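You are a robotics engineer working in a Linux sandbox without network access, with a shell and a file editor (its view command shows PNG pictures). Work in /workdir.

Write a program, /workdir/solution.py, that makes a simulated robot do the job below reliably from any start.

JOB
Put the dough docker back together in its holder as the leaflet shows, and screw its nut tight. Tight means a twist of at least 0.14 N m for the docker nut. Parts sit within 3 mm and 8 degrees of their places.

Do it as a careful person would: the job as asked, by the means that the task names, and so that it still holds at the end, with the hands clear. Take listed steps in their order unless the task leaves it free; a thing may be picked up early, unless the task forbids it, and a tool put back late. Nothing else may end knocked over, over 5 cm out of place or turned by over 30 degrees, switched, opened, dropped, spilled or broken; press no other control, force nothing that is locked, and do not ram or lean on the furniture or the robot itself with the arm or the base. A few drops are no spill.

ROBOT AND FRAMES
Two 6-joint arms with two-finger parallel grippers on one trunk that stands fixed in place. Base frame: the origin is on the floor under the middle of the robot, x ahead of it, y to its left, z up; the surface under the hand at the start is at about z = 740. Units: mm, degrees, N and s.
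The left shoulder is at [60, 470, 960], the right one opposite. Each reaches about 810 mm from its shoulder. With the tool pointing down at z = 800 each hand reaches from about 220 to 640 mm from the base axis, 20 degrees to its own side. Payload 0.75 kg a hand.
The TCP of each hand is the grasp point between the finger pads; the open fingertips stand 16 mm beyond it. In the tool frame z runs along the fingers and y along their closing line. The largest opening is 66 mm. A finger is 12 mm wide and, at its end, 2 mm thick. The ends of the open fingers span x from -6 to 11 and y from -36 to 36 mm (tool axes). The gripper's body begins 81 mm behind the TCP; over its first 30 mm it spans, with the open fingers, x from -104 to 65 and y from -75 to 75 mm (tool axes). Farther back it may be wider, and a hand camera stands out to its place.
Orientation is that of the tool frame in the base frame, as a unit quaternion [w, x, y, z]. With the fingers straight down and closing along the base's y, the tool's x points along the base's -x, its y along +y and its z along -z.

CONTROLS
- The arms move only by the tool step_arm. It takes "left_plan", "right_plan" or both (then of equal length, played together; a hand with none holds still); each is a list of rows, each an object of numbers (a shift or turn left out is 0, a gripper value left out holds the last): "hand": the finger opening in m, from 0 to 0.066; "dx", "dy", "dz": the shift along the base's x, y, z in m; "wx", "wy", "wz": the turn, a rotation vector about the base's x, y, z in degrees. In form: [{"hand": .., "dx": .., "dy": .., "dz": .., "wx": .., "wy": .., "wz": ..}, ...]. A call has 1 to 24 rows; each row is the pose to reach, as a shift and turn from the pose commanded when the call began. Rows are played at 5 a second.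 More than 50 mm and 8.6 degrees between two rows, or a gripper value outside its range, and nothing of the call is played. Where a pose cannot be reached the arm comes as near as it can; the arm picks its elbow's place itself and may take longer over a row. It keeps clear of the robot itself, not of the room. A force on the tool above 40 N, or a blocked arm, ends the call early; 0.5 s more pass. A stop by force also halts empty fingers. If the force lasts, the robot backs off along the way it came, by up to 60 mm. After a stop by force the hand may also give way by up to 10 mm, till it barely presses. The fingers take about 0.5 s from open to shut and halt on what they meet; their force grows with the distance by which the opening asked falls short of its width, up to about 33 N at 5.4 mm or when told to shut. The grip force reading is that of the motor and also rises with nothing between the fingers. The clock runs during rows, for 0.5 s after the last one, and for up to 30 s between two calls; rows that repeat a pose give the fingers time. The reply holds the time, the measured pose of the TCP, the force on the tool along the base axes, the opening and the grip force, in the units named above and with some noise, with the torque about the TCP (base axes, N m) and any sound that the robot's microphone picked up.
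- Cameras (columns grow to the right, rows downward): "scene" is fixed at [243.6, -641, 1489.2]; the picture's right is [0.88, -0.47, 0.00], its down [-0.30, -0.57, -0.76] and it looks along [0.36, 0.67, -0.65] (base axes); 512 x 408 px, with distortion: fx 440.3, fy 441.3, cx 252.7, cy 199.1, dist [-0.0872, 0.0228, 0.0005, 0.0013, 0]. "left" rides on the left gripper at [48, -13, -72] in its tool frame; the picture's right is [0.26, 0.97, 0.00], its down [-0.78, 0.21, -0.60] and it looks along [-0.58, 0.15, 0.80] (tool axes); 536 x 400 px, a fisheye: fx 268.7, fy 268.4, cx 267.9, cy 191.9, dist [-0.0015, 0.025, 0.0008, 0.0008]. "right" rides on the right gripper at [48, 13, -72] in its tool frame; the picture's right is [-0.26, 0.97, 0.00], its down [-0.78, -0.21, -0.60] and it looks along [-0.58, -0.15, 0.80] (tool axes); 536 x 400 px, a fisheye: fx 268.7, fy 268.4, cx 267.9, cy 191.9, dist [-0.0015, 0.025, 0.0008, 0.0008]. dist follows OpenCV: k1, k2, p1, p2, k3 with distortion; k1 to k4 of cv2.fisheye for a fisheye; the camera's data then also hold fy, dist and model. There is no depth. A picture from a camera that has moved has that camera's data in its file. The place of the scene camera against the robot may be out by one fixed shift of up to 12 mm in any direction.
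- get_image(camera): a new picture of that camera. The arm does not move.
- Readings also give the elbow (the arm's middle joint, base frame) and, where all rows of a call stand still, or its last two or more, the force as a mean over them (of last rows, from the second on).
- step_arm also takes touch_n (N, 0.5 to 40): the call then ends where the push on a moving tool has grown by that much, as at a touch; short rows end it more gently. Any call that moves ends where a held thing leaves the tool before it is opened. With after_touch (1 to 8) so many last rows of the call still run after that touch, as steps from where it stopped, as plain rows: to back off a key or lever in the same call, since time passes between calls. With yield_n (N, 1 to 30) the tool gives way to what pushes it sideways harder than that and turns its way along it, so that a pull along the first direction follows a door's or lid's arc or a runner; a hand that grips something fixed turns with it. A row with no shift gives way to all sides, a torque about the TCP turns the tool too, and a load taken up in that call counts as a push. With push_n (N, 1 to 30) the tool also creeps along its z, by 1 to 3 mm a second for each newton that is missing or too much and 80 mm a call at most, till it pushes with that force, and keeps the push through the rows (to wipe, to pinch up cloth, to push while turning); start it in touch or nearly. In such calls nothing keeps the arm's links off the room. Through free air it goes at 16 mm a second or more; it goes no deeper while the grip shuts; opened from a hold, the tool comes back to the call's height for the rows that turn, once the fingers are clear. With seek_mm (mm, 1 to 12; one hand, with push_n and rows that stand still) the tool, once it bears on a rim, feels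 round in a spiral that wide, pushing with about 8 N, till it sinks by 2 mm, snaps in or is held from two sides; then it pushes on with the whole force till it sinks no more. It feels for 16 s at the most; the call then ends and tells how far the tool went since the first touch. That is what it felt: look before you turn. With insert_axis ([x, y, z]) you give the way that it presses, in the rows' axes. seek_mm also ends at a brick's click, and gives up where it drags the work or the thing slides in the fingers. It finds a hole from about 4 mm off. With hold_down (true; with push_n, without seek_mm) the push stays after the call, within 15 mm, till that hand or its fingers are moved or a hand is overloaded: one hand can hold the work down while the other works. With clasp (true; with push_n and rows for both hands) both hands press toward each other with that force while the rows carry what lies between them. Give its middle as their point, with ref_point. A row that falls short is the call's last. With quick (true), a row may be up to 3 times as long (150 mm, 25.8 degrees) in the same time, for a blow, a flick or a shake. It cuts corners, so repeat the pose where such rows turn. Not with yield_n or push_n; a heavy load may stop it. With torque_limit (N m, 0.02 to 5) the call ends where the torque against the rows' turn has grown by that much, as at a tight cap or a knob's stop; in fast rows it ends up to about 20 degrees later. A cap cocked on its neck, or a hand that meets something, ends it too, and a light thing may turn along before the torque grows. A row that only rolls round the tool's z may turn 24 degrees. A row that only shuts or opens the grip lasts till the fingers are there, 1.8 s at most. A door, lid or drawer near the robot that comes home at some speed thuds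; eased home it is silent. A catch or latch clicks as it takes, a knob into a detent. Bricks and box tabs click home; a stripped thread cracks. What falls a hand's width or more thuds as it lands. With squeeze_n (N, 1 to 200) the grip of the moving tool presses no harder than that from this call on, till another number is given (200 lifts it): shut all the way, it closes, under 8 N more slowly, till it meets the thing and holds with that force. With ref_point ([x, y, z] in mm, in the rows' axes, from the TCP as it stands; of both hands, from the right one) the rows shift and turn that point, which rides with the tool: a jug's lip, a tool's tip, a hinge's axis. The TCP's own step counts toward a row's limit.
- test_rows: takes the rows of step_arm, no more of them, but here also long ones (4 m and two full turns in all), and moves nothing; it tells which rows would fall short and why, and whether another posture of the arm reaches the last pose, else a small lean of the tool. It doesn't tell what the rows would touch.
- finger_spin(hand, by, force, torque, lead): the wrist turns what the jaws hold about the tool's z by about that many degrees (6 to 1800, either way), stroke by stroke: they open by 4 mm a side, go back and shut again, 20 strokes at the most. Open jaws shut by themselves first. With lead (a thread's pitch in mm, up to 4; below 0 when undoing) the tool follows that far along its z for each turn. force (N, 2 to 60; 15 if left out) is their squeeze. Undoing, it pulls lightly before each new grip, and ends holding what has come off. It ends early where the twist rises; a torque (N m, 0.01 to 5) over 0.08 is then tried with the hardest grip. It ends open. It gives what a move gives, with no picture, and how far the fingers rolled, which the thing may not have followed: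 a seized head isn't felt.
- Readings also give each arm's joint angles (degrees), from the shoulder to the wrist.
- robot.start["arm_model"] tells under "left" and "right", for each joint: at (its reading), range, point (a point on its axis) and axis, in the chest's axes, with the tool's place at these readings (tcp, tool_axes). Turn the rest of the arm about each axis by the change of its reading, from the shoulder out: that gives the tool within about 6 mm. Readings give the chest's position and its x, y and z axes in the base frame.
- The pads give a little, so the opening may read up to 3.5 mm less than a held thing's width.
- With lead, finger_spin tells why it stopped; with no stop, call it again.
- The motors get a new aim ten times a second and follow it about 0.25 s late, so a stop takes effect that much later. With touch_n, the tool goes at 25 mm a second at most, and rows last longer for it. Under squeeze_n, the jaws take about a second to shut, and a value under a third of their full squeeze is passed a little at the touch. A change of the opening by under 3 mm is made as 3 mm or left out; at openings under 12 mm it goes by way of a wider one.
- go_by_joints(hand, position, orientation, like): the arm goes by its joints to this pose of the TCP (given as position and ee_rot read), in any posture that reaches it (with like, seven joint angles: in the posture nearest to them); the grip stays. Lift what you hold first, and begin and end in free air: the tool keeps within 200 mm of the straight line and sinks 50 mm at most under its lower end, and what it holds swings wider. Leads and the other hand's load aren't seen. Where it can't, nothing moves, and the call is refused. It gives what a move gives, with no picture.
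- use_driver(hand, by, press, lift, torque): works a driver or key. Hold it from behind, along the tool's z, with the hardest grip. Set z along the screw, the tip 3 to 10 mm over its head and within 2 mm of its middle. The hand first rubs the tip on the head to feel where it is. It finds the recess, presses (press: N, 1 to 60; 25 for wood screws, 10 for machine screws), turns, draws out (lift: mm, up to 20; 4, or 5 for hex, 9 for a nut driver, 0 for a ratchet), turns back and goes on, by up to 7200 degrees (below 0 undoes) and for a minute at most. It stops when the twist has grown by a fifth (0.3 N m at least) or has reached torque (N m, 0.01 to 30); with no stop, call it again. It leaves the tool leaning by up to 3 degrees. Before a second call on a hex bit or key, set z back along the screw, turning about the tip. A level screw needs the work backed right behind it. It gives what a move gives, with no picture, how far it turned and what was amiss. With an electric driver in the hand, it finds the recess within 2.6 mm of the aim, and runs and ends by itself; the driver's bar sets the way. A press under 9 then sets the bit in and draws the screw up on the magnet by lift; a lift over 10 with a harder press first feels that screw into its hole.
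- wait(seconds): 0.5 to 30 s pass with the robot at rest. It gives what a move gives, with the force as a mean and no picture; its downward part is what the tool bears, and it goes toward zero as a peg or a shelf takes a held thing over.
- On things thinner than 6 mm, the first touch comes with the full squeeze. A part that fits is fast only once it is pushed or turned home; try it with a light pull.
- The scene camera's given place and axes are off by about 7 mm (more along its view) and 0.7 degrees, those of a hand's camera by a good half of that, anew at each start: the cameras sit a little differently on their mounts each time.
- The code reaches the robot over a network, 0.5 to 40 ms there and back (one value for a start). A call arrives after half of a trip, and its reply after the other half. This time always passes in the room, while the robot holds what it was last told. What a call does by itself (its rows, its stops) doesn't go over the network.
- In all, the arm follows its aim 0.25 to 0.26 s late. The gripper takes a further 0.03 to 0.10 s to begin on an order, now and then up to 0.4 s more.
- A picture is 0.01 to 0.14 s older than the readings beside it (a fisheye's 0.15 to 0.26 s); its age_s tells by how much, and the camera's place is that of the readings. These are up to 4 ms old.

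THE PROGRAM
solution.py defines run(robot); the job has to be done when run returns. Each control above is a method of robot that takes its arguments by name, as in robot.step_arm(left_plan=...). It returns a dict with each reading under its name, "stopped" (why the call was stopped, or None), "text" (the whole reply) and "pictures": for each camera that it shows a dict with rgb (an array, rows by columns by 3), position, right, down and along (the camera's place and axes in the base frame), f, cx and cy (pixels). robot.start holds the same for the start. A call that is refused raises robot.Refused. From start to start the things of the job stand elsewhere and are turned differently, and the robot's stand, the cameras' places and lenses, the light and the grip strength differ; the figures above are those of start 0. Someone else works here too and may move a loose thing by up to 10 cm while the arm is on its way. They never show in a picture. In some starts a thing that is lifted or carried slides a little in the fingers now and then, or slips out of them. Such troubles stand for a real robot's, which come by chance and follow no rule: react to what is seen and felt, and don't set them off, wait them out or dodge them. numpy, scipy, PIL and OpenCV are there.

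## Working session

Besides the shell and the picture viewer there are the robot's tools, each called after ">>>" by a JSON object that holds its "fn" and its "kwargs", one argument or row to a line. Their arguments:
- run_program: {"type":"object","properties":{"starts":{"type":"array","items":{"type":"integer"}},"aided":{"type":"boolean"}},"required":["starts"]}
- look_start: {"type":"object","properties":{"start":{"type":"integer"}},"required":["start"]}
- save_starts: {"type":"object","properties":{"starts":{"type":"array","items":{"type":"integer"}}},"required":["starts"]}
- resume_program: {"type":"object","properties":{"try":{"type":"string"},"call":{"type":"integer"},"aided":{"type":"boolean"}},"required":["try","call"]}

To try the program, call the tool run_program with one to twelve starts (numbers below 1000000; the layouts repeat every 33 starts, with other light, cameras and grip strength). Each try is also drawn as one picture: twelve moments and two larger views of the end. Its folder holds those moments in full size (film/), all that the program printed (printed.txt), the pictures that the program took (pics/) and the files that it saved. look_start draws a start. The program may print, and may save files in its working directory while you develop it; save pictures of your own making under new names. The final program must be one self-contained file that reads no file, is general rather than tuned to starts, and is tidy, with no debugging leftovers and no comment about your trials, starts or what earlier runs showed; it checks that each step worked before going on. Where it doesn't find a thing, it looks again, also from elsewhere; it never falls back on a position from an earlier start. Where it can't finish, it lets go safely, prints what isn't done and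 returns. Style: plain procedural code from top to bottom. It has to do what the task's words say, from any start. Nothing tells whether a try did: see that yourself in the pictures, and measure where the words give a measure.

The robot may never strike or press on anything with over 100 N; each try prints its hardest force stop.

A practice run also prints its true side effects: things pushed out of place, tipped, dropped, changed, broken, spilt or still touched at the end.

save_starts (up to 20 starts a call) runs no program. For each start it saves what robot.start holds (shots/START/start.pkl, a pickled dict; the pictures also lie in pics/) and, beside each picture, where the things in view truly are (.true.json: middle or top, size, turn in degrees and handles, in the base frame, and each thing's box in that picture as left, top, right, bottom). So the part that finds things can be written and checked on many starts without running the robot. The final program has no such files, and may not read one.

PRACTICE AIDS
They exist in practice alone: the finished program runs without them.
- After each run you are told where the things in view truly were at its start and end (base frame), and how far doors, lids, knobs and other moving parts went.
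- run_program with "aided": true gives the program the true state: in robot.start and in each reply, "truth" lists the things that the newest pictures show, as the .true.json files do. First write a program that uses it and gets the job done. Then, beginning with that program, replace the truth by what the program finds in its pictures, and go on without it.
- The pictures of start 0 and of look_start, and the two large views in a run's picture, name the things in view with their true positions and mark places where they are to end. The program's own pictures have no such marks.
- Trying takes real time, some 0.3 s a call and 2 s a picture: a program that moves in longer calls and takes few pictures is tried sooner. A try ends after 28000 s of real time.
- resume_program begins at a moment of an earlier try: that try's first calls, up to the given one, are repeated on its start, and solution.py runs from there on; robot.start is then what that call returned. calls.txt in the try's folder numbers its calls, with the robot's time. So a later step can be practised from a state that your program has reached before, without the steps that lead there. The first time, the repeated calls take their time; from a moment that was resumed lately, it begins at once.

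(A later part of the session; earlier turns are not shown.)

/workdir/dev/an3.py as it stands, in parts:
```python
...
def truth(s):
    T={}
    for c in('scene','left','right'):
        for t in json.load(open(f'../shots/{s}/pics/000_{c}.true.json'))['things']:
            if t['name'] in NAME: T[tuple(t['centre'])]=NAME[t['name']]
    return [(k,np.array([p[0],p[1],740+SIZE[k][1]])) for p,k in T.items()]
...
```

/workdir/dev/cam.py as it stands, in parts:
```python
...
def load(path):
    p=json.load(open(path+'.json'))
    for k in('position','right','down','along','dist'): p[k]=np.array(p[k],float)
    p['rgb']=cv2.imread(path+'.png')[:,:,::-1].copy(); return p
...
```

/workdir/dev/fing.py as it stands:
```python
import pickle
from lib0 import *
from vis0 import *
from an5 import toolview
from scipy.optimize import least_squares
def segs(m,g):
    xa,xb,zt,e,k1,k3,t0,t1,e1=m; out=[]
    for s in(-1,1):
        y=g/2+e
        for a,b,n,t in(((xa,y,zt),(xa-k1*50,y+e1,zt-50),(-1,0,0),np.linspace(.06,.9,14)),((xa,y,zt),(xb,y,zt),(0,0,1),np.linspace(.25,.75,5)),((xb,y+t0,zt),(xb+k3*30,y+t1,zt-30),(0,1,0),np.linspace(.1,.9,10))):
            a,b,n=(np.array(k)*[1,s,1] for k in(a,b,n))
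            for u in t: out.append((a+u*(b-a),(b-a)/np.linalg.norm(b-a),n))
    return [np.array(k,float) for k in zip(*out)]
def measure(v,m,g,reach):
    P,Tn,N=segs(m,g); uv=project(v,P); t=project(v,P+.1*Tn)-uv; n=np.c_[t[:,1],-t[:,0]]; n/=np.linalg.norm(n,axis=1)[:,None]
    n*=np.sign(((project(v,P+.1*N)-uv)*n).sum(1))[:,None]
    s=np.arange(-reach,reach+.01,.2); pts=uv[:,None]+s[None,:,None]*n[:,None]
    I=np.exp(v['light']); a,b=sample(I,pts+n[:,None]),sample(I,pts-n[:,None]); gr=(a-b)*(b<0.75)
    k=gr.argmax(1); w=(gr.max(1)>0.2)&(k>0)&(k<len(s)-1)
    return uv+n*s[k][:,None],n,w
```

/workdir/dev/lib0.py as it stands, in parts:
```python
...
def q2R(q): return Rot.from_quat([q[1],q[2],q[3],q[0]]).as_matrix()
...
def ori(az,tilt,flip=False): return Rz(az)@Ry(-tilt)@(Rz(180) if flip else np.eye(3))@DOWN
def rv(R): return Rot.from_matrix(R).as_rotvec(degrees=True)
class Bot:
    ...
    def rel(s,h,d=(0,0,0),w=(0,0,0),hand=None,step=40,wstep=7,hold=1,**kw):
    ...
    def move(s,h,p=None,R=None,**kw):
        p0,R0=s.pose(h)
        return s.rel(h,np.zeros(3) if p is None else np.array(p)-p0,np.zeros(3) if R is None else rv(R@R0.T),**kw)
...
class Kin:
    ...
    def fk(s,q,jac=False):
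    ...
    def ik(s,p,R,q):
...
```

View /workdir/start0/pics/000_scene.png

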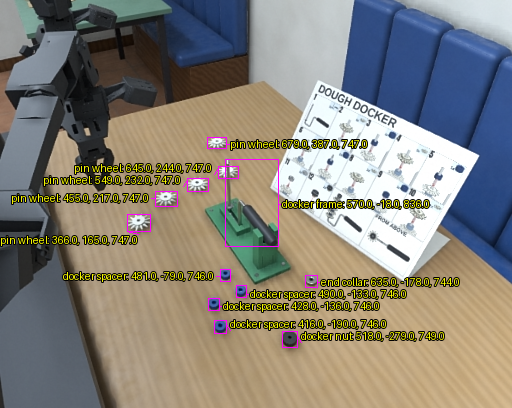

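```bash
cd /workdir; cat dev/e3.py; cat dev/an7.py; cat dev/mont.py; cat dev/an3.py | head -30; ls runs/006_start0 runs/006_start0/pics | head -80
```

```text
def run(robot):
    b=Bot(robot)
    try:
        b.move('right',[380,-420,900],ori(0,0)); b.move('right',[380,-420,900],ori(-60,-30))
        b.move('left',[380,480,900],ori(0,0)); b.move('left',[380,480,900],ori(60,-30))
        for g in(66,50,36,22,10,0,66):
            for h in('left','right'):
                b.rel(h,hand=g,hold=4); b.shot(h,f'g{g}')
        b.move('left',[380,300,1000],ori(0,0))
        b.move('left',[400,120,900],ori(0,0))
        b.move('right',[350,-300,1000],ori(60,30))
        b.move('right',[380,-110,980],ori(90,54)); b.shot('right','side')
        b.rel('left',w=[0,0,-45]); b.shot('right','side')
        b.rel('left',w=[0,0,-45]); b.shot('right','side')
        b.rel('left',hand=30,hold=4); b.shot('right','side')
        b.rel('left',w=[0,0,-85]); b.shot('right','side')
    finally:
        b.save()
    print('\n'*300+'.'*1500)
from fing import *
OUT=pickle.load(open('obs.pkl','rb'))
sets=[]
for (s,h),(st,T,obs) in OUT.items():
    K=Kin(st,h); D=[]
    L=pickle.load(open(f'../runs/005_start{s}/log.pkl','rb'))
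    for i,rec,v,F in obs:
        if not F: continue
        p,R=np.array(rec[h+'_position']),q2R(rec[h+'_ee_rot']); q=np.array(rec[h+'_joint angles'])[J]
        D.append((v,np.array([T[f[0]][1] for f in F]),np.array([f[1] for f in F]),K.fk(q,True)[2],R.T@(v['C']-p),R.T@v['R'],p,R))
    recs=[L[i] for i in(3,8,12,13,17) if L[i]['cam']==h]
    if s==0: recs+=[r for r in pickle.load(open('../runs/006_start0/log.pkl','rb'))[:8] if r['cam']==h]
    C0=np.mean([d[4] for d in D],0); R0=Rot.from_matrix([d[5] for d in D]).mean().as_matrix()
    sets.append((s,h,D,[(dict(make_view(r['pic']),C=C0,R=R0),r[h+'_finger_gap']) for r in recs]))
m=np.array([-2.977, 7.161, 15.674, 0.114, 0.283, 0.248, 1.037, 10.178, 3.277]); X=np.zeros((6,12))
def vw(v,x): return dict(v,C=v['C']+x[6:9],R=Rot.from_rotvec(x[9:],degrees=True).as_matrix()@v['R'])
def pose(x,d):
    v,P,uv,Jm,c,Rc,p,R=d; e=Jm@x[:6]; Rt=Rot.from_rotvec(e[3:],degrees=True).as_matrix()@R
    return dict(v,C=p+e[:3]+Rt@(c+x[6:9]),R=Rt@Rot.from_rotvec(x[9:12],degrees=True).as_matrix()@Rc)
for it,reach in enumerate((22,12,5,3)):
    M=[[measure(vw(v,x),m,g,reach) for v,g in S[3]] for S,x in zip(sets,X)]
    def res(p,split=False):
        mm=p[:9] if it>0 else m; XX=p[9:].reshape(-1,12); a=[];b=[]
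        for S,x,MM in zip(sets,XX,M):
            a+=[(((project(vw(v,x),segs(mm,g)[0])-e)*n).sum(1))*w for (v,g),(e,n,w) in zip(S[3],MM)]
            b+=[(project(pose(x,d),d[1])-d[2]).ravel() for d in S[2]]
        if split: return np.concatenate(a),np.concatenate(b)
        return np.r_[np.concatenate(a),np.concatenate(b),(XX/([1,1,1,2,2,2]+[2.5]*3+[.3]*3)).ravel()*.7,(p[:9]-m)*.01]
    o=least_squares(res,np.r_[m,X.ravel()],loss='cauchy',f_scale=max(.7,reach/6),max_nfev=8,x_scale='jac'); m=o.x[:9] if it>0 else m; X=o.x[9:].reshape(-1,12)
    a,b=res(o.x,True); print(m.round(3).tolist(),np.median(abs(a)),np.median(abs(b)))
print(X)
import sys,pickle,cv2,numpy as np
L=pickle.load(open(sys.argv[1]+'/log.pkl','rb')); cols=int(sys.argv[2]); sc=float(sys.argv[3]); ims=[]
for i in map(int,sys.argv[4:]):
    im=np.zeros((408,536,3),np.uint8); a=L[i]['pic']['rgb'][:,:,::-1]; im[:a.shape[0],:a.shape[1]]=a[:408,:536]
    im=cv2.resize(im,None,fx=sc,fy=sc,interpolation=cv2.INTER_CUBIC if sc>1 else cv2.INTER_AREA)
    cv2.putText(im,f"{i} {L[i]['tag']}",(5,18),0,0.6,(0,255,255),1); ims.append(im)
while len(ims)%cols: ims.append(ims[0]*0)
cv2.imwrite('/workdir/pics/a.png',np.vstack([np.hstack(ims[i:i+cols]) for i in range(0,len(ims),cols)]))
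import pickle,json,sys
from lib0 import *
from vis0 import *
from scipy.optimize import least_squares
NAME={'pin wheel':'wheel','docker spacer':'spacer','end collar':'collar','docker nut':'nut'}
def truth(s):
    T={}
    for c in('scene','left','right'):
        for t in json.load(open(f'../shots/{s}/pics/000_{c}.true.json'))['things']:
            if t['name'] in NAME: T[tuple(t['centre'])]=NAME[t['name']]
    return [(k,np.array([p[0],p[1],740+SIZE[k][1]])) for p,k in T.items()]
if __name__=='__main__':
  OUT={}
  for s in range(3):
    st=pickle.load(open(f'../shots/{s}/start.pkl','rb')); T=truth(s)
    L=pickle.load(open(f'../runs/005_start{s}/log.pkl','rb'))
    for h in('left','right'):
        obs=[];bad=0
        for i,rec in enumerate(L):
            if rec['cam']!=h: continue
            v=make_view(rec['pic']); F=[]
            for kind,P,info in find_parts(v):
                P2,inf=fit_part(v,kind,P)
                c=[(np.linalg.norm(Q-P2),j) for j,(k,Q) in enumerate(T) if k==kind]; d,j=min(c)
                if d>45: print('false',s,h,i,kind,P,np.array(info),inf['q'].round(2)); continue
                if inf['q']>0.4: F.append((j,project(v,P2),P2-T[j][1]))
                else: bad+=1
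            obs.append((i,rec,v,F))
        OUT[s,h]=(st,T,[(i,{k:x for k,x in rec.items() if k!='pic'},{k:x for k,x in v.items() if k not in('rgb','blue','green','light')},F) for i,rec,v,F in obs])
        print(s,h,sum(len(o[3]) for o in obs),'bad',bad,'mean err',np.mean([f[2] for o in obs for f in o[3]],0),np.std([f[2] for o in obs for f in o[3]],0))
runs/006_start0:
calls.txt
film
film.png
log.pkl
pics
printed.txt
solution.py

runs/006_start0/pics:
000_left.json
000_left.png
000_right.json
000_right.png
000_scene.json
000_scene.png
008_left.json
008_left.png
010_right.json
010_right.png
012_left.json
012_left.png
015_right.json
015_right.png
017_left.json
017_left.png
019_right.json
019_right.png
022_left.json
022_left.png
024_right.json
024_right.png
026_left.json
026_left.png
028_right.json
028_right.png
031_left.json
031_left.png
033_right.json
033_right.png
035_left.json
035_left.png
038_right.json
038_right.png
044_right.json
044_right.png
046_right.json
046_right.png
049_right.json
049_right.png
051_right.json
051_right.png
054_right.json
054_right.png
```

```bash
cd /workdir; cat dev/e2.py; cat dev/an5.py | head -30; cat start0/pics/000_scene.true.json 2>/dev/null | head -50; ls start0/pics shots/0 shots/0/pics
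```

```text
def run(robot):
    b=Bot(robot); K={h:Kin(robot.start,h) for h in('left','right')}
    data=[]
    def q(h):
        q0=np.array(b.last[h+'_joint angles'])[J]; return q0
    def jstep(h,dq,n=1,hold=1):
        q0=q(h); p0,R0=K[h].fk(q0); rows=[]
        for i in list(range(1,n+1))+[n]*hold:
            p,R=K[h].fk(q0+dq*i/n); d=(p-p0)/1000; w=rv(R@R0.T)
            rows.append(dict(dx=d[0],dy=d[1],dz=d[2],wx=w[0],wy=w[1],wz=w[2]))
        r=b.take(robot.step_arm(**{h+'_plan':rows}),h,'j')
        data.append((h,dq,n,hold,q0,q(h),r[h+'_position'],r[h+'_ee_rot'],r[h+'_wrist_force'],r[h+'_wrist_torque']))
    try:
        A=np.array([570,80,919.])
        b.shot('left','start');b.shot('right','start')
        b.move('right',[380,-250,1000],ori(30,20)); b.shot('right')
        b.move('right',[480,-200,930],ori(30,10)); b.shot('right')
        b.move('right',[400,-100,900],ori(50,10)); b.shot('right')
        b.move('right',[420,-180,810],ori(40,25)); b.shot('right')
        b.move('right',[500,-290,810],ori(30,25)); b.shot('right')
        b.move('right',[615,-195,800],ori(30,35)); b.shot('right')
        b.move('right',[500,-300,900],ori(30,0)); b.shot('right')
        b.move('right',[380,-300,1000],ori(30,0))
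        b.move('left',[420,220,1000],ori(-37,0)); b.shot('left')
        b.rel('left',w=[0,0,-80]); b.shot('left'); b.rel('left',w=[0,0,-70]); b.shot('left')
        b.move('left',[450,200,980],ori(-17,28,True)); b.shot('left','flip')
        b.move('left',[550,250,950],ori(-7,28,True)); b.shot('left','flip')
        b.move('left',[550,250,850],ori(10,28,True)); b.shot('left','flip')
        b.move('left',[640,300,820],ori(10,28,True)); b.shot('left','flip')
        b.move('left',[400,180,850],ori(-10,28,True)); b.shot('left','flip')
        b.move('left',[420,-20,850],ori(-30,28,True)); b.shot('left','flip')
        b.move('left',[420,-80,800],ori(-35,28,True)); b.shot('left','flip')
        b.move('left',[420,20,980],ori(-17,28,True)); b.shot('left','flip')
        b.move('left',A+[-25,20,60],ori(-17,28,True)); b.shot('left','flip')
        rng=np.random.default_rng(1); acc=np.zeros(6)
        for k in range(70):
            amp=[2.5,1.5,0.7][k//10%3]
            t=rng.uniform(-1,1,6)*amp*np.array([.7,1,1,1,1,1]); dq=t-acc if k//10%3<2 else t*.6; acc+=dq
            jstep('left',dq,n=1+k//30,hold=1)
            if k%7==0: b.shot('left','rand')
    finally:
        b.save(); pickle.dump(data,open('data.pkl','wb'))
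import pickle
from lib0 import *
from vis0 import *
L=pickle.load(open('../runs/006_start0/log.pkl','rb'))
def toolview(rec,off,rot):
    h=rec['cam']; v=make_view(rec['pic']); p,R=np.array(rec[h+'_position']),q2R(rec[h+'_ee_rot'])
    return dict(v,C=R.T@(v['C']-p)+off,R=Rot.from_rotvec(rot,degrees=True).as_matrix()@R.T@v['R'])
if __name__=='__main__':
    ims=[]
    for i,sg in((0,-1),(0,1),(4,1)):
        v=toolview(L[i],[-2.3,-1.9,-1],[-.2,.6,0]); g=L[i]['left_finger_gap']; print(v['C'],g)
        z,x=np.mgrid[-70:25:0.125,-30:35:0.125]; P=np.stack([x,0*x+sg*g/2,z],-1); uv=project(v,P).astype(np.float32)
        im=cv2.remap(v['rgb'][...,::-1].copy(),uv[...,0],uv[...,1],cv2.INTER_CUBIC); im=(255*(im/255.)**.6).astype(np.uint8)
        for k in range(-70,25,10): im[int((k+70)*8),::4]=(0,255,0) if k else (0,0,255)
        for k in range(-30,35,10): im[::4,int((k+30)*8)]=(0,255,0) if k else (0,0,255)
        ims.append(im)
    cv2.imwrite('../pics/a.png',np.hstack(ims))
shots/0:
pics
start.pkl

shots/0/pics:
000_left.json
000_left.png
000_left.true.json
000_right.json
000_right.png
000_right.true.json
000_scene.json
000_scene.png
000_scene.true.json

start0/pics:
000_left.json
000_left.png
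000_right.json
000_right.png
000_scene.json
000_scene.png
```

```bash
cd /workdir; python3 - <<'E'
import pickle
L=pickle.load(open('runs/005_start0/log.pkl','rb'))
print([(i,r['cam'],r['tag']) for i,r in enumerate(L)])
E
python3 dev/mont.py runs/005_start0 3 1 9 10 11 17 18 2; cat shots/0/pics/000_scene.true.json | head -c 1800
```

```text
[(0, 'left', 'start'), (1, 'right', 'start'), (2, 'right', ''), (3, 'right', ''), (4, 'right', ''), (5, 'right', ''), (6, 'right', ''), (7, 'right', ''), (8, 'right', ''), (9, 'left', ''), (10, 'left', ''), (11, 'left', ''), (12, 'left', 'flip'), (13, 'left', 'flip'), (14, 'left', 'flip'), (15, 'left', 'flip'), (16, 'left', 'flip'), (17, 'left', 'flip'), (18, 'left', 'flip'), (19, 'left', 'flip'), (20, 'left', 'flip'), (21, 'left', 'rand'), (22, 'left', 'rand'), (23, 'left', 'rand'), (24, 'left', 'rand'), (25, 'left', 'rand'), (26, 'left', 'rand'), (27, 'left', 'rand'), (28, 'left', 'rand'), (29, 'left', 'rand'), (30, 'left', 'rand')]
{"time_s": 0.0, "things": [{"name": "pin wheel", "centre": [366.0, 165.0, 747.0], "size": [57.0, 57.0, 14.0], "yaw": -92.0, "tilt": 0, "foot_top_z": [740.0, 754.0], "box": [127, 214, 150, 231]}, {"name": "docker spacer", "centre": [481.0, -79.0, 746.0], "size": [22.0, 22.0, 12.0], "yaw": -116.0, "tilt": 0, "foot_top_z": [740.0, 752.0], "box": [220, 269, 230, 281]}, {"name": "pin wheel", "centre": [455.0, 217.0, 747.0], "size": [57.0, 57.0, 14.0], "yaw": -82.0, "tilt": 0, "foot_top_z": [740.0, 754.0], "box": [155, 191, 177, 206]}, {"name": "docker spacer", "centre": [428.0, -136.0, 746.0], "size": [22.0, 22.0, 12.0], "yaw": -67.0, "tilt": 0, "foot_top_z": [740.0, 752.0], "box": [208, 298, 219, 310]}, {"name": "pin wheel", "centre": [549.0, 232.0, 747.0], "size": [57.0, 57.0, 14.0], "yaw": -68.0, "tilt":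 0, "foot_top_z": [740.0, 754.0], "box": [187, 178, 208, 191]}, {"name": "docker spacer", "centre": [490.0, -133.0, 746.0], "size": [22.0, 22.0, 12.0], "yaw": -85.0, "tilt": 0, "foot_top_z": [740.0, 752.0], "box": [236, 285, 246, 297]}, {"name": "pin wheel", "centre": [645.0, 244.0, 747.0], "size": [57.0, 57.0, 14.0], "yaw": -49.0, "tilt": 0, "foot_top_z": [740.0, 754.0], "box": [218, 166, 238, 178]}, {"name": "docker spacer", "centre": [416.0, -190.0, 746.0], "size": [22.0, 22.0, 12.0], "yaw": -70.0, "tilt": 0, "foot_top_z": [740.0, 752.0], "box": [214, 320, 226, 333]}, {"name": "pin wheel", "centre": [679.0, 387.0, 747.0], "size": [57.0, 57.0, 14.0], "yaw": -16.0, "tilt": 0, "foot_top_z": [740.0, 754.0], "box": [207, 137, 226, 148]}, {"name": "end collar", "centre": [635.0, -178.0, 744.0], "size": [25.0, 25.0, 9.0], "yaw": -83.0, "tilt": 0, "foot_top_z": [740.0, 749.0], "box": [305, 275, 317, 287]}, {"name": "docker nut", "centre": [518.0, -279.0, 749.0], "size": [28.0, 
```

View /workdir/pics/a.png

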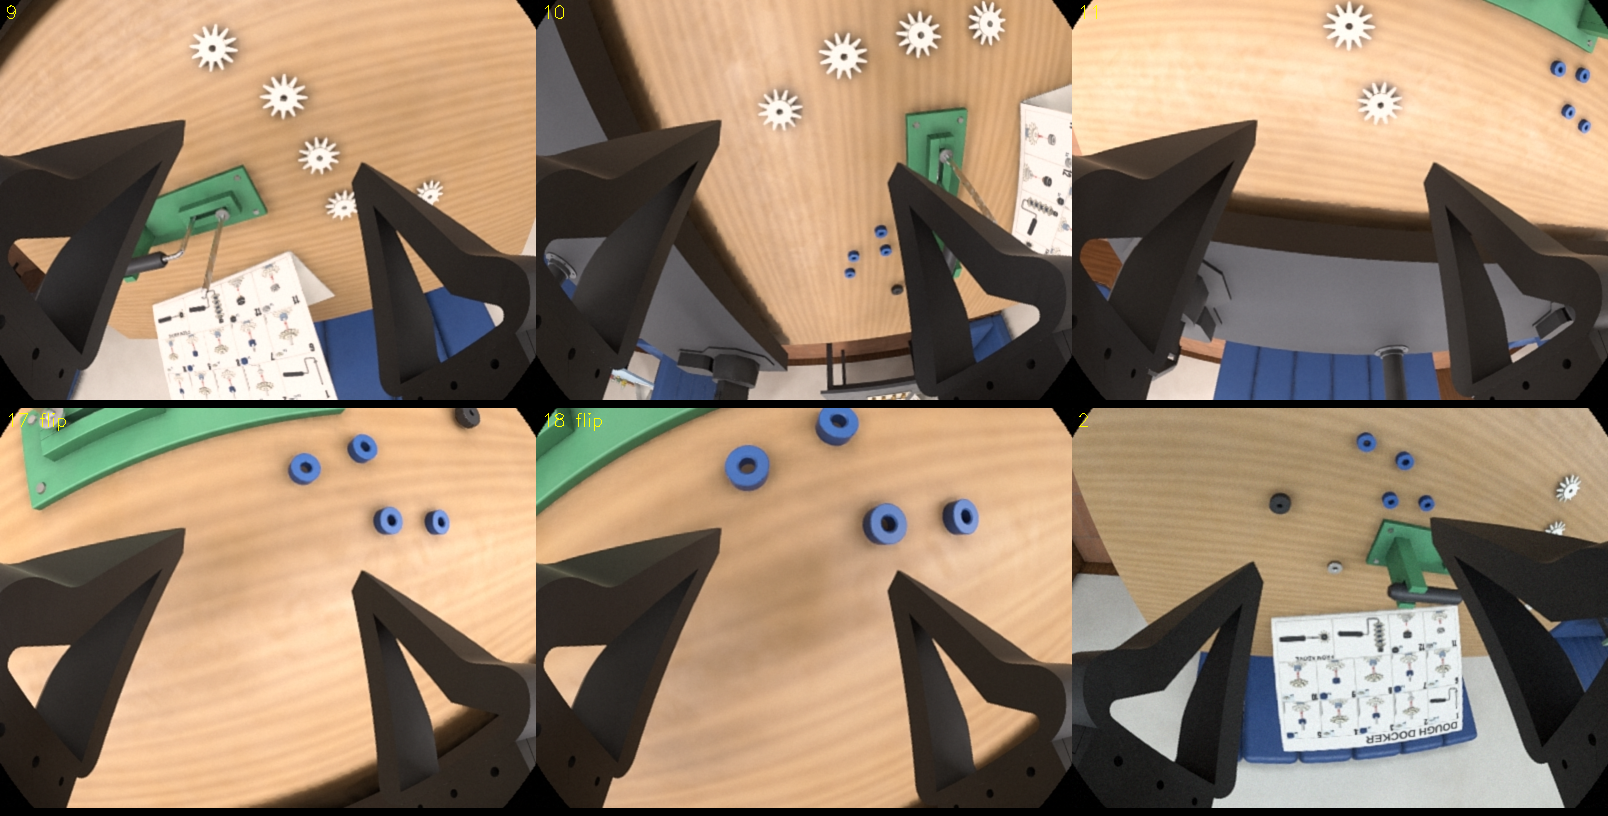

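```bash
cd /workdir; python3 dev/mont.py runs/005_start0 2 1.5 20 19; cp pics/a.png pics/b.png; python3 dev/mont.py runs/006_start0 2 1.5 14 16
```

```text
(no output)
```

View /workdir/pics/b.png

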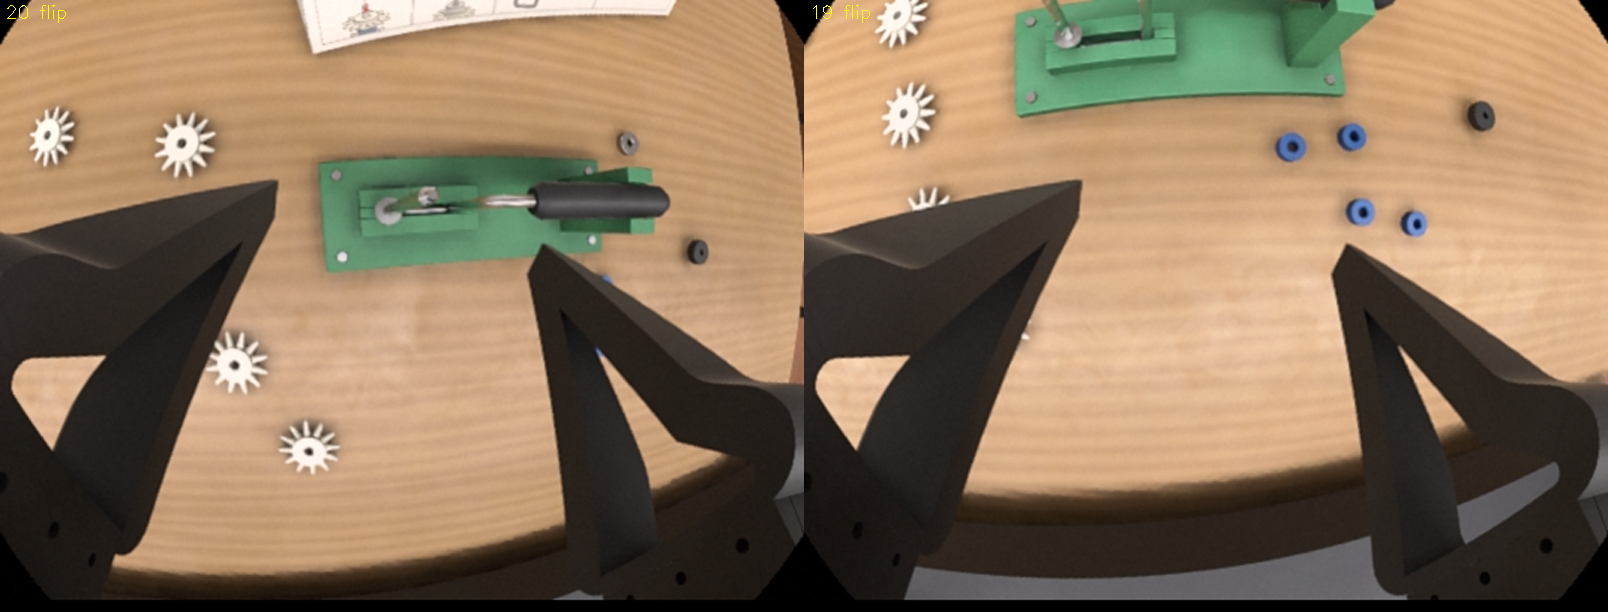

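View /workdir/pics/a.png

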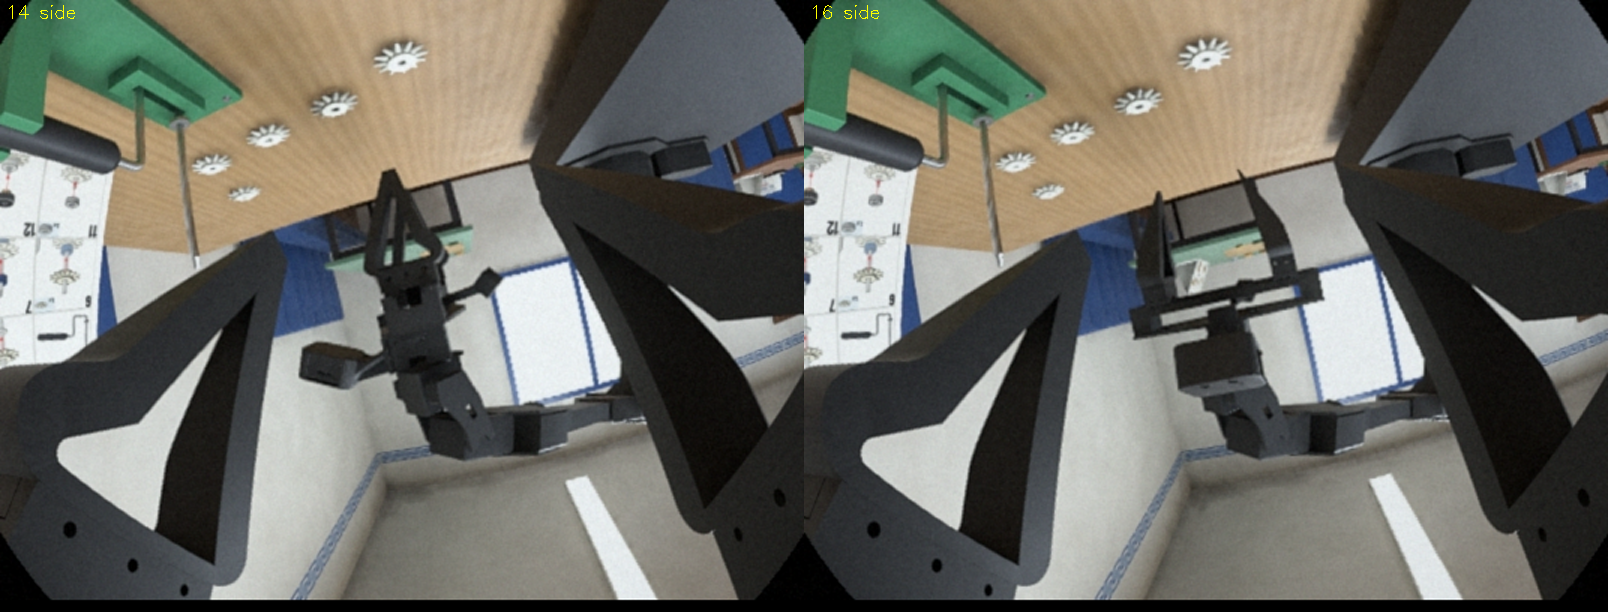

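```bash
cd /workdir/dev; cat > an8.py <<'E'
import pickle,json
from lib0 import *
H=np.array([0.08,0.95,0.25,0.13,0.15,0.06])
for s in range(3):
    st=pickle.load(open(f'../shots/{s}/start.pkl','rb')); K=Kin(st,'left')
    L=pickle.load(open(f'../runs/005_start{s}/log.pkl','rb'))
    e=[]
    for r in L:
        if r['cam']!='left': continue
        q=np.array(r['left_joint angles'])[J]; p,R=K.fk(q); e.append(np.r_[p-r['left_position'],rv(R@q2R(r['left_ee_rot']).T)])
    print(s,'fk err max',np.abs(e).max(0))
    D=pickle.load(open(f'../runs/005_start{s}/data.pkl','rb'))
    Q=np.array([K.ik(np.array(d[6]),q2R(d[7]),d[5]) for d in D]); dq=np.array([d[1] for d in D]); C=np.cumsum(dq,0)
    out=[]
    for j in range(6):
        best=None
        for h in H[j]*np.linspace(.4,1.6,25):
            pl=0;r=[]
            for i in range(1,len(D)):
                c=pl+dq[i,j]; pred=c-np.clip(c,-h,h); act=Q[i,j]-Q[i-1,j]; r.append(act-pred)
                pl=np.sign(act)*h if abs(pred)>0.05 and abs(act)>0.05 else np.clip(c-act,-h,h)
            v=np.std(r[5:])
            if best is None or v<best[0]: best=(round(v,3),round(h,2))
        out.append(best)
    print([(float(a),float(b)) for a,b in out])
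print(L[20]['left_ee_rot'],L[20]['pic']['right'],L[20]['pic']['position'],L[20]['left_position'])
from collections import Counter
c=Counter()
for s in range(16):
    T={}
    for cam in('scene','left','right'):
        for t in json.load(open(f'../shots/{s}/pics/000_{cam}.true.json'))['things']: T[tuple(t['centre'])]=t
    for t in T.values(): c[t['name'],t['centre'][2],tuple(t['size']) if 'leaf' not in t['name'] else 0]+=1
print(c)
E
python3 an8.py
```

```text
0 fk err max [0.52 0.51 0.78 0.13 0.14 0.15]
[(0.144, 0.04), (0.168, 1.04), (0.322, 0.38), (0.206, 0.17), (0.268, 0.24), (0.21, 0.08)]
1 fk err max [0.5  0.49 0.73 0.12 0.15 0.15]
[(0.123, 0.1), (0.121, 0.9), (0.259, 0.31), (0.234, 0.16), (0.336, 0.22), (0.282, 0.07)]
2 fk err max [0.72 0.59 0.7  0.09 0.12 0.15]
[(0.159, 0.07), (0.182, 1.04), (0.415, 0.21), (0.228, 0.18), (0.336, 0.13), (0.25, 0.07)]
[0.036, 0.96, -0.138, 0.242] [-0.06 -0.99  0.13] [ 559.7  116.1 1076.9] [548.4, 105.6, 989.9]
Counter({('pin wheel', 747.0, (57.0, 57.0, 14.0)): 80, ('docker spacer', 746.0, (22.0, 22.0, 12.0)): 64, ('end collar', 744.0, (25.0, 25.0, 9.0)): 16, ('docker nut', 749.0, (28.0, 28.0, 18.0)): 16, ('docker frame', 836.0, (215.0, 25.0, 167.0)): 16})
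```

```bash
cd /workdir/dev; cat > an9.py <<'E'
import pickle,json
from lib0 import *
s=0
st=pickle.load(open(f'../shots/{s}/start.pkl','rb')); K=Kin(st,'left')
D=pickle.load(open(f'../runs/005_start{s}/data.pkl','rb'))
Q=np.array([K.ik(np.array(d[6]),q2R(d[7]),d[5]) for d in D])
# dead-reckoned Cartesian command
p,R=K.fk(D[0][4]); C=[]
for d in D:
    p0,R0=K.fk(d[4]); p1,R1=K.fk(d[4]+d[1]); p=p+p1-p0; R=R1@R0.T@R; C.append(K.ik(p,R,d[5]))
C=np.array(C)
for i in range(14,40): print(i,(C[i]-C[i-1]),(C[i]-Q[i]))
E
python3 an9.py
```

```text
14 [ 0.01 -2.52  0.59 -0.23 -1.22  0.32] [-0.05 -1.21 -0.06 -0.13 -0.02  0.08]
15 [-0.29  0.38 -1.33 -0.48 -0.34  0.31] [-0.19 -0.89 -0.14 -0.17 -0.24  0.12]
16 [-1.21  1.3   0.05  2.12  1.17  0.09] [-0.09  0.45 -0.38  0.13  0.67  0.07]
17 [ 1.61  0.    1.29 -1.17 -0.33 -0.69] [-0.23  0.39  0.05  0.09 -0.09 -0.37]
18 [ 0.26 -1.22 -1.59 -0.78 -0.88  1.7 ] [-0.05 -0.76 -0.47 -0.26 -0.01  0.02]
19 [-0.63 -0.35  0.35  1.05  1.24 -0.91] [-0.24 -1.09 -0.06 -0.1   0.38 -0.26]
20 [ 0.05  0.26  0.23 -0.11 -0.06 -0.11] [-0.2  -0.85  0.19  0.14  0.22 -0.35]
21 [-0.23 -0.24 -0.2  -0.15 -0.15  0.06] [-0.32 -1.02 -0.1   0.01  0.19 -0.2 ]
22 [0.28 0.21 0.28 0.2  0.07 0.36] [-0.07 -0.79 -0.24  0.19  0.45 -0.16]
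23 [ 0.11  0.01 -0.37 -0.   -0.24 -0.31] [ 0.02 -0.79 -0.53  0.05  0.08 -0.2 ]
24 [ 0.    0.23 -0.16  0.23  0.02 -0.29] [-0.08 -0.51 -0.76  0.38  0.33 -0.64]
25 [ 0.27 -0.07 -0.19  0.29 -0.31  0.2 ] [-0.01 -0.59 -0.71  0.23 -0.06 -0.37]
26 [-0.18 -0.08 -0.24  0.27 -0.09  0.42] [-0.18 -0.71 -0.61  0.32 -0.04  0.12]
27 [ 0.08  0.15  0.04 -0.17 -0.1   0.37] [-0.14 -0.51 -0.54  0.29 -0.1  -0.16]
28 [-0.18  0.39  0.25 -0.12  0.11 -0.1 ] [-0.26 -0.09 -0.36 -0.01  0.43 -0.2 ]
29 [-0.07  0.01 -0.42 -0.01  0.4  -0.18] [-0.16 -0.13 -0.45 -0.16  0.16 -0.09]
30 [ 0.32 -0.08 -0.24  1.81 -2.59 -1.21] [ 0.02 -0.16 -0.27  0.17 -0.25 -0.16]
31 [ 0.88 -0.95  3.24 -1.51  3.95  1.63] [ 0.04 -1.1   0.23 -0.13  0.75  0.13]
32 [-2.24  2.49 -4.07 -0.78 -2.22 -0.79] [ 0.11  0.48 -0.91 -0.17  0.16 -0.07]
33 [-0.81 -2.72  2.74 -0.3   2.07  0.65] [-0.16 -1.17 -0.16 -0.04  0.73 -0.18]
34 [ 2.57  2.37  0.52 -0.5  -0.2  -1.75] [-0.15  0.82 -0.51 -0.15  0.47 -0.22]
35 [-2.76  1.2  -0.41  2.48 -1.21  1.75] [-0.17  0.65 -0.83  0.17 -0.05 -0.35]
36 [-0.15 -3.9   0.75 -1.   -1.92  1.7 ] [-0.18 -1.37 -0.05  0.16 -0.31 -0.24]
37 [ 0.38  1.62 -2.63  0.88  0.56 -4.17] [-0.06  0.27 -1.08  0.2   0.43 -0.55]
38 [-0.37 -1.66  0.23 -0.94  0.86  4.14] [-0.3  -1.23 -0.42  0.05  0.44 -0.08]
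39 [ 3.17  2.72  3.    1.55  2.22 -4.64] [-0.14  0.79 -0.02 -0.1   0.27 -0.23]
```

```bash
cd /workdir; cat > dev/e4.py <<'E'
def run(robot):
    import io,contextlib
    b=Bot(robot); data=[]
    def st(tag,d,hold=1,step=40):
        r=b.rel('left',d,hold=hold,step=step); data.append((tag,np.array(d),r['left_position'],r['left_ee_rot'],r['left_joint angles'],r['time']))
    with contextlib.redirect_stdout(io.StringIO()):
        b.move('right',[380,-300,1000],ori(30,0))
        b.move('left',[420,220,1000],ori(-37,0))
        b.rel('left',w=[0,0,-80]); b.rel('left',w=[0,0,-70])
        b.move('left',[450,200,1000],ori(-17,28,True))
        b.move('left',[560,85,990],ori(-17,28,True))
        st('down',[0,0,-30])
        for i in range(6): st('zero',[0,0,0])
        t=np.array([.6,.8,0]); r=np.array([.8,-.6,0])
        for sg in(1,-1):
            for i in range(12): st('tan',sg*.6*t)
        for sg in(-1,1):
            for i in range(12): st('rad',sg*.6*r)
        for i in range(14): st('z',[0,0,2.5])
        for i in range(14): st('z',[0,0,-2.5])
        for i in range(4):
            st('up',[0,0,50],step=15); st('dn',[0,0,-50],step=5)
    pickle.dump(data,open('data.pkl','wb'))
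E
cat dev/lib0.py dev/e4.py > solution.py
```

```text
(no output)
```

>>> {"fn": "run_program", "kwargs": {
  "starts": [0],
  "aided": true
}}

```text
start 0: the program ran to its end; ended at 106 s after 97 calls; force stops 0; side effects: none; picture: runs/007_start0/film.png
truly, at the start (base frame, mm): pin wheel middle [366.0, 165.0, 747.0], turned -92.0 degrees; docker spacer middle [481.0, -79.0, 746.0], turned -116.0 degrees; pin wheel middle [455.0, 217.0, 747.0], turned -82.0 degrees; docker spacer middle [428.0, -136.0, 746.0], turned -67.0 degrees; pin wheel middle [549.0, 232.0, 747.0], turned -68.0 degrees; docker spacer middle [490.0, -133.0, 746.0], turned -85.0 degrees; pin wheel middle [645.0, 244.0, 747.0], turned -49.0 degrees; docker spacer middle [416.0, -190.0, 746.0], turned -70.0 degrees; pin wheel middle [679.0, 387.0, 747.0], turned -16.0 degrees; end collar middle [635.0, -178.0, 744.0], turned -83.0 degrees; docker nut middle [518.0, -279.0, 749.0], turned -98.0 degrees; docker frame middle [570.0, -18.0, 836.0], turned -90.0 degrees
truly, at the end (base frame, mm): pin wheel middle [366.0, 165.0, 747.0], turned -92.0 degrees; docker spacer middle [481.0, -79.0, 746.0], turned -116.0 degrees; pin wheel middle [455.0, 217.0, 747.0], turned -82.0 degrees; docker spacer middle [428.0, -136.0, 746.0], turned -67.0 degrees; pin wheel middle [549.0, 232.0, 747.0], turned -68.0 degrees; docker spacer middle [490.0, -133.0, 746.0], turned -85.0 degrees; pin wheel middle [645.0, 244.0, 747.0], turned -49.0 degrees; docker spacer middle [416.0, -190.0, 746.0], turned -70.0 degrees; pin wheel middle [679.0, 387.0, 747.0], turned -16.0 degrees; end collar middle [635.0, -178.0, 744.0], turned -83.0 degrees; docker nut middle [518.0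, -279.0, 749.0], turned -98.0 degrees; docker frame middle [570.0, -18.0, 836.0], turned -90.0 degrees; leaflet middle [855.0, -52.0, 873.0], turned -77.0 degrees
```

```bash
cd /workdir/dev; cat > an10.py <<'E'
import pickle
from lib0 import *
D=pickle.load(open('../runs/007_start0/data.pkl','rb')); c=np.zeros(3); p0=np.array(D[0][2]); M=np.array([[.8,-.6,0],[.6,.8,0],[0,0,1]])
for d in D[1:]:
    c=c+d[1]; print(d[0],(M@c).round(1),(M@(d[2]-p0)).round(1),np.array(d[4])[J])
E
python3 an10.py | tr -s ' '
```

```text
zero [0. 0. 0.] [ 0. 0. -0.3] [ 41.2 39.9 52.5 -12.8 61.4 -152.5]
zero [0. 0. 0.] [-0.1 -0.1 -0.5] [ 41.2 39.9 52.5 -12.8 61.4 -152.5]
zero [0. 0. 0.] [ 0.2 -0.1 -0.5] [ 41.2 39.9 52.5 -12.8 61.4 -152.5]
zero [0. 0. 0.] [ 0.2 -0.1 -0.6] [ 41.2 39.9 52.6 -12.8 61.4 -152.5]
zero [0. 0. 0.] [ 0.2 -0.1 -0.7] [ 41.2 39.9 52.6 -12.8 61.4 -152.5]
zero [0. 0. 0.] [ 0.2 -0.1 -0.9] [ 41.2 40. 52.6 -12.8 61.4 -152.5]
tan [0. 0.6 0. ] [ 0.2 -0.1 -0.9] [ 41.2 40. 52.6 -12.8 61.4 -152.5]
tan [0. 1.2 0. ] [ 0.3 -0.1 -0.9] [ 41.2 40. 52.5 -12.8 61.4 -152.5]
tan [0. 1.8 0. ] [ 0.7 0.5 -0.7] [ 41.1 40.1 52.4 -12.8 61.4 -152.7]
tan [0. 2.4 0. ] [ 1.3 0.9 -0.9] [ 41.1 40.2 52.1 -12.7 61.5 -152.7]
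tan [-0. 3. 0.] [ 1.3 2.1 -0.9] [ 40.9 40.2 52.1 -12.7 61.5 -152.8]
tan [-0. 3.6 0. ] [ 1.4 2.2 -0.9] [ 40.9 40.3 52.1 -12.7 61.5 -152.9]
tan [-0. 4.2 0. ] [ 1.7 3.7 -1.1] [ 40.8 40.4 51.9 -12.6 61.5 -153.1]
tan [-0. 4.8 0. ] [ 1.9 3.7 -1.1] [ 40.8 40.4 51.9 -12.6 61.5 -153.1]
tan [-0. 5.4 0. ] [ 1.9 3.7 -1.1] [ 40.7 40.4 51.9 -12.6 61.5 -153.1]
tan [-0. 6. 0.] [ 1.9 4.8 -1.1] [ 40.6 40.4 51.8 -12.5 61.5 -153.2]
tan [-0. 6.6 0. ] [ 2. 5.8 -1.5] [ 40.5 40.4 51.8 -12.5 61.5 -153.3]
tan [-0. 7.2 0. ] [ 2.3 6.8 -1.3] [ 40.4 40.4 51.8 -12.4 61.5 -153.4]
tan [-0. 6.6 0. ] [ 2.3 6.8 -1.3] [ 40.4 40.4 51.8 -12.4 61.5 -153.4]
tan [-0. 6. 0.] [ 2.3 6.9 -1.3] [ 40.4 40.4 51.8 -12.4 61.5 -153.4]
tan [-0. 5.4 0. ] [ 2.4 6.8 -1.3] [ 40.4 40.5 51.7 -12.4 61.5 -153.4]
tan [-0. 4.8 0. ] [ 2.6 6.7 -1.5] [ 40.4 40.5 51.7 -12.4 61.5 -153.4]
tan [0. 4.2 0. ] [ 2.6 4.9 -1.4] [ 40.6 40.5 51.7 -12.4 61.5 -153.3]
tan [0. 3.6 0. ] [ 2.6 5. -1.3] [ 40.6 40.5 51.6 -12.4 61.5 -153.3]
tan [0. 3. 0.] [ 2.7 4.3 -1.6] [ 40.7 40.5 51.6 -12.5 61.5 -153.2]
tan [0. 2.4 0. ] [ 2.7 3.8 -1.6] [ 40.7 40.6 51.6 -12.5 61.5 -153.1]
tan [0. 1.8 0. ] [ 2.7 3. -1.4] [ 40.8 40.6 51.6 -12.5 61.5 -153. ]
tan [0. 1.2 0. ] [ 2.8 3. -1.4] [ 40.8 40.6 51.6 -12.5 61.5 -153. ]
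tan [0. 0.6 0. ] [ 2.5 1.5 -1.8] [ 40.9 40.6 51.6 -12.6 61.7 -152.9]
tan [0. 0. 0.] [ 2.6 1.2 -1.8] [ 41. 40.6 51.5 -12.6 61.7 -152.7]
rad [-0.6 0. 0. ] [ 2.3 0.7 -2. ] [ 41.1 40.6 51.6 -12.7 61.7 -152.7]
rad [-1.2 0. 0. ] [ 2.3 0.7 -2.1] [ 41.1 40.6 51.6 -12.7 61.7 -152.7]
rad [-1.8 0. 0. ] [ 2.2 0.7 -2.3] [ 41.1 40.6 51.6 -12.7 61.7 -152.7]
rad [-2.4 0. 0. ] [ 1.1 0.5 -5.5] [ 41.1 40.6 52.2 -12.8 61.5 -152.5]
rad [-3. 0. 0.] [ 0.9 0.3 -6.5] [ 41.1 40.6 52.4 -12.8 61.3 -152.5]
rad [-3.6 0. 0. ] [ -0.4 0.1 -10.3] [ 41.1 40.6 53.1 -12.8 61. -152.4]
rad [-4.2 0. 0. ] [ -0.6 0. -10.7] [ 41.1 40.6 53.1 -12.8 61. -152.4]
rad [-4.8 0. 0. ] [ -1.9 0.2 -14.2] [ 41.1 40.5 53.8 -12.8 60.7 -152.4]
rad [-5.4 0. 0. ] [ -2.5 0.4 -15.2] [ 41.1 40.5 54. -12.9 60.6 -152.3]
rad [-6. 0. 0.] [ -3.4 0.3 -16.4] [ 41.1 40.4 54.4 -12.9 60.4 -152.3]
rad [-6.6 0. 0. ] [ -3.8 0.4 -16.5] [ 41.1 40.2 54.7 -12.9 60.3 -152.2]
rad [-7.2 -0. 0. ] [ -4.1 0.5 -16.6] [ 41.1 40.1 54.9 -12.9 60.2 -152.2]
rad [-6.6 0. 0. ] [ -4.3 0.5 -16.4] [ 41.1 40.1 54.9 -12.9 60.2 -152.2]
rad [-6. 0. 0.] [ -4.3 0.6 -15.8] [ 41.1 40. 54.9 -12.9 60.2 -152.2]
rad [-5.4 0. 0. ] [ -3.6 0.5 -13.9] [ 41.1 40. 54.6 -12.9 60.4 -152.2]
rad [-4.8 0. 0. ] [ -3.6 0.6 -13.6] [ 41.1 40. 54.6 -12.9 60.4 -152.2]
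rad [-4.2 0. 0. ] [ -2.4 0.4 -10.9] [ 41.1 40. 54.2 -12.9 60.5 -152.2]
rad [-3.6 0. 0. ] [ -2.4 0.3 -10.5] [ 41.1 40. 54.1 -12.9 60.5 -152.2]
rad [-3. 0. 0.] [-1.3 0.4 -7.4] [ 41.1 40. 53.6 -12.9 60.8 -152.2]
rad [-2.4 0. 0. ] [-0.4 0.6 -4.4] [ 41.1 40. 53.1 -12.9 61. -152.3]
rad [-1.8 0. 0. ] [-0.3 0.5 -4. ] [ 41.1 40. 53. -12.9 61. -152.3]
rad [-1.2 0. 0. ] [ 1.1 0.4 -0.9] [ 41.1 40.2 52.3 -12.9 61.4 -152.3]
rad [-0.6 0. 0. ] [ 1.1 0.3 -0.9] [ 41.1 40.2 52.2 -12.9 61.4 -152.4]
rad [0. 0. 0.] [ 2.1 0.1 -1.3] [ 41.1 40.5 51.8 -12.9 61.6 -152.5]
z [0. 0. 2.5] [2.3 0.2 1.6] [ 41.1 40.5 51.2 -12.8 62.1 -152.6]
z [0. 0. 5.] [ 2.5 -0. 3.4] [ 41.1 40.6 50.7 -12.7 62.5 -152.7]
z [0. 0. 7.5] [2.3 0.2 5. ] [ 41.1 40.6 50.3 -12.7 63. -152.9]
z [ 0. 0. 10.] [1.4 0.3 6. ] [ 41.1 40.6 50. -12.6 63.5 -153. ]
z [ 0. 0. 12.5] [2.1 0.3 9.5] [ 41.1 40.6 49.3 -12.6 64. -153.1]
z [ 0. 0. 15.] [ 1.7 0.4 10.7] [ 41.1 40.6 49.1 -12.5 64.3 -153.2]
z [ 0. 0. 17.5] [ 1.3 0.4 11.6] [ 41.1 40.6 48.9 -12.5 64.7 -153.2]
z [ 0. 0. 20.] [ 2.2 0.1 17.9] [ 41.1 40.6 47.8 -12.4 65.5 -153.4]
z [ 0. 0. 22.5] [ 1.9 0.2 18.8] [ 41.1 40.7 47.5 -12.4 65.8 -153.5]
z [ 0. 0. 25.] [ 2.5 0.1 22.8] [ 41.1 40.7 46.8 -12.3 66.3 -153.6]
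z [ 0. 0. 27.5] [ 2.2 0.4 25.8] [ 41.1 40.7 46.1 -12.3 66.9 -153.7]
z [ 0. 0. 30.] [ 2.5 0.1 28. ] [ 41.1 40.7 45.7 -12.3 67.3 -153.8]
z [ 0. 0. 32.5] [ 2.3 0.3 30.3] [ 41.1 40.7 45.2 -12.2 67.7 -153.9]
z [ 0. 0. 35.] [ 2.4 0.3 33.5] [ 41.1 40.8 44.5 -12.2 68.3 -154.1]
z [ 0. 0. 32.5] [ 2.4 0.3 33.4] [ 41.1 40.8 44.5 -12.2 68.3 -154.1]
z [ 0. 0. 30.] [ 3.7 0.1 32.3] [ 41.1 40.8 44.8 -12.2 67.7 -154.1]
z [ 0. 0. 27.5] [ 3.6 -0. 28.4] [ 41.1 40.8 45.5 -12.2 67.1 -154.1]
z [ 0. 0. 25.] [ 3.6 -0.3 26.6] [ 41.1 40.8 45.9 -12.2 66.8 -154. ]
z [ 0. 0. 22.5] [ 3.6 -0.5 21.7] [ 41.1 40.8 46.8 -12.2 66. -153.9]
z [ 0. 0. 20.] [ 3.7 -0.4 20. ] [ 41.1 40.8 47.1 -12.2 65.7 -153.7]
z [ 0. 0. 17.5] [ 3.5 -0.5 17.2] [ 41.1 40.8 47.6 -12.3 65.2 -153.6]
z [ 0. 0. 15.] [ 3.5 -0.5 14.8] [ 41.1 40.8 48.1 -12.3 64.8 -153.5]
z [ 0. 0. 12.5] [ 3.5 -0.4 10.8] [ 41.1 40.8 48.8 -12.4 64.1 -153.3]
z [ 0. 0. 10.] [ 3.4 -0.6 8.9] [ 41.1 40.8 49.2 -12.4 63.7 -153.2]
z [0. 0. 7.5] [ 3.6 -0.5 7.2] [ 41.1 40.8 49.5 -12.5 63.4 -153.1]
z [0. 0. 5.] [ 3.4 -0.3 3.9] [ 41.1 40.8 50.1 -12.5 62.8 -153. ]
z [0. 0. 2.5] [ 3.4 -0.5 0.2] [ 41.1 40.8 50.8 -12.6 62.2 -152.8]
z [0. 0. 0.] [ 2.9 -0.6 -2.3] [ 41.1 40.8 51.3 -12.7 61.8 -152.7]
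up [ 0. 0. 50.] [ 2. 0.6 48.1] [ 41.1 41.2 41. -12. 71.3 -154.7]
dn [0. 0. 0.] [ 4.1 -0.7 -2. ] [ 41.1 41.1 50.7 -12.6 62. -152.8]
up [ 0. 0. 50.] [ 2.6 0.5 48.8] [ 41.1 41.4 40.4 -12. 71.7 -154.9]
dn [0. 0. 0.] [ 3.5 -0.4 -5.8] [ 41.2 41.4 50.8 -12.7 62. -152.7]
up [ 0. 0. 50.] [ 3.6 0.2 49. ] [ 41.1 41.9 39.6 -11.9 72.1 -155. ]
dn [0. 0. 0.] [ 3.8 -0.5 -10.3] [ 41.2 41.7 51. -12.7 61.9 -152.7]
up [ 0. 0. 50.] [ 2.7 0.2 44.8] [ 41.1 41.8 40.3 -11.9 71.7 -155. ]
dn [0. 0. 0.] [ 3.3 -0.5 -10.1] [ 41.2 41.7 51. -12.6 62. -152.8]
```

```bash
cd /workdir/dev; cat > an11.py <<'E'
from an3 import *
img=np.full((900,760,3),255,np.uint8)
def px(p): return (int(p[0]-150),int(480-p[1]))
col={'wheel':(0,0,0),'spacer':(255,0,0),'collar':(0,150,0),'nut':(0,0,255)}
for s in range(16):
    T=truth(s); dl=lambda p:np.hypot(p[0]-60,p[1]-470); dr=lambda p:np.hypot(p[0]-60,p[1]+470)
    print(s,'wheelL',sorted(int(dl(p)) for k,p in T if k=='wheel')[-2:],'spR',sorted((int(dr(p)),int(dl(p))) for k,p in T if k=='spacer')[-2:],'collar',[int(dr(p)) for k,p in T if k=='collar'],'nut',[int(dr(p)) for k,p in T if k=='nut'])
    for k,p in T: cv2.circle(img,px(p),28 if k=='wheel' else 12,col[k],1)
cv2.rectangle(img,px((530,115)),px((610,-125)),(0,200,0),2)
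for y in(470,-470):
    for r in(680,720): cv2.circle(img,px((60,y)),r,(150,150,150),1)
cv2.imwrite('../pics/a.png',img)
E
python3 an11.py
```

```text
0 wheelL [624, 627] spR [(546, 740), (574, 691)] collar [644] nut [496]
1 wheelL [539, 626] spR [(603, 668), (711, 843)] collar [681] nut [568]
2 wheelL [546, 671] spR [(606, 936), (660, 600)] collar [714] nut [438]
3 wheelL [589, 596] spR [(573, 628), (614, 597)] collar [629] nut [522]
4 wheelL [634, 649] spR [(580, 887), (651, 597)] collar [597] nut [395]
5 wheelL [506, 619] spR [(571, 704), (627, 876)] collar [694] nut [385]
6 wheelL [628, 640] spR [(534, 684), (553, 805)] collar [667] nut [583]
7 wheelL [546, 661] spR [(559, 790), (566, 650)] collar [709] nut [562]
8 wheelL [613, 616] spR [(555, 712), (588, 826)] collar [667] nut [490]
9 wheelL [575, 633] spR [(588, 884), (601, 585)] collar [658] nut [427]
10 wheelL [544, 684] spR [(495, 776), (586, 635)] collar [609] nut [416]
11 wheelL [562, 581] spR [(563, 603), (619, 635)] collar [567] nut [435]
12 wheelL [590, 669] spR [(589, 589), (608, 829)] collar [683] nut [551]
13 wheelL [531, 609] spR [(561, 887), (648, 582)] collar [584] nut [489]
14 wheelL [546, 613] spR [(545, 700), (646, 938)] collar [610] nut [413]
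15 wheelL [485, 584] spR [(575, 698), (709, 828)] collar [621] nut [602]
```

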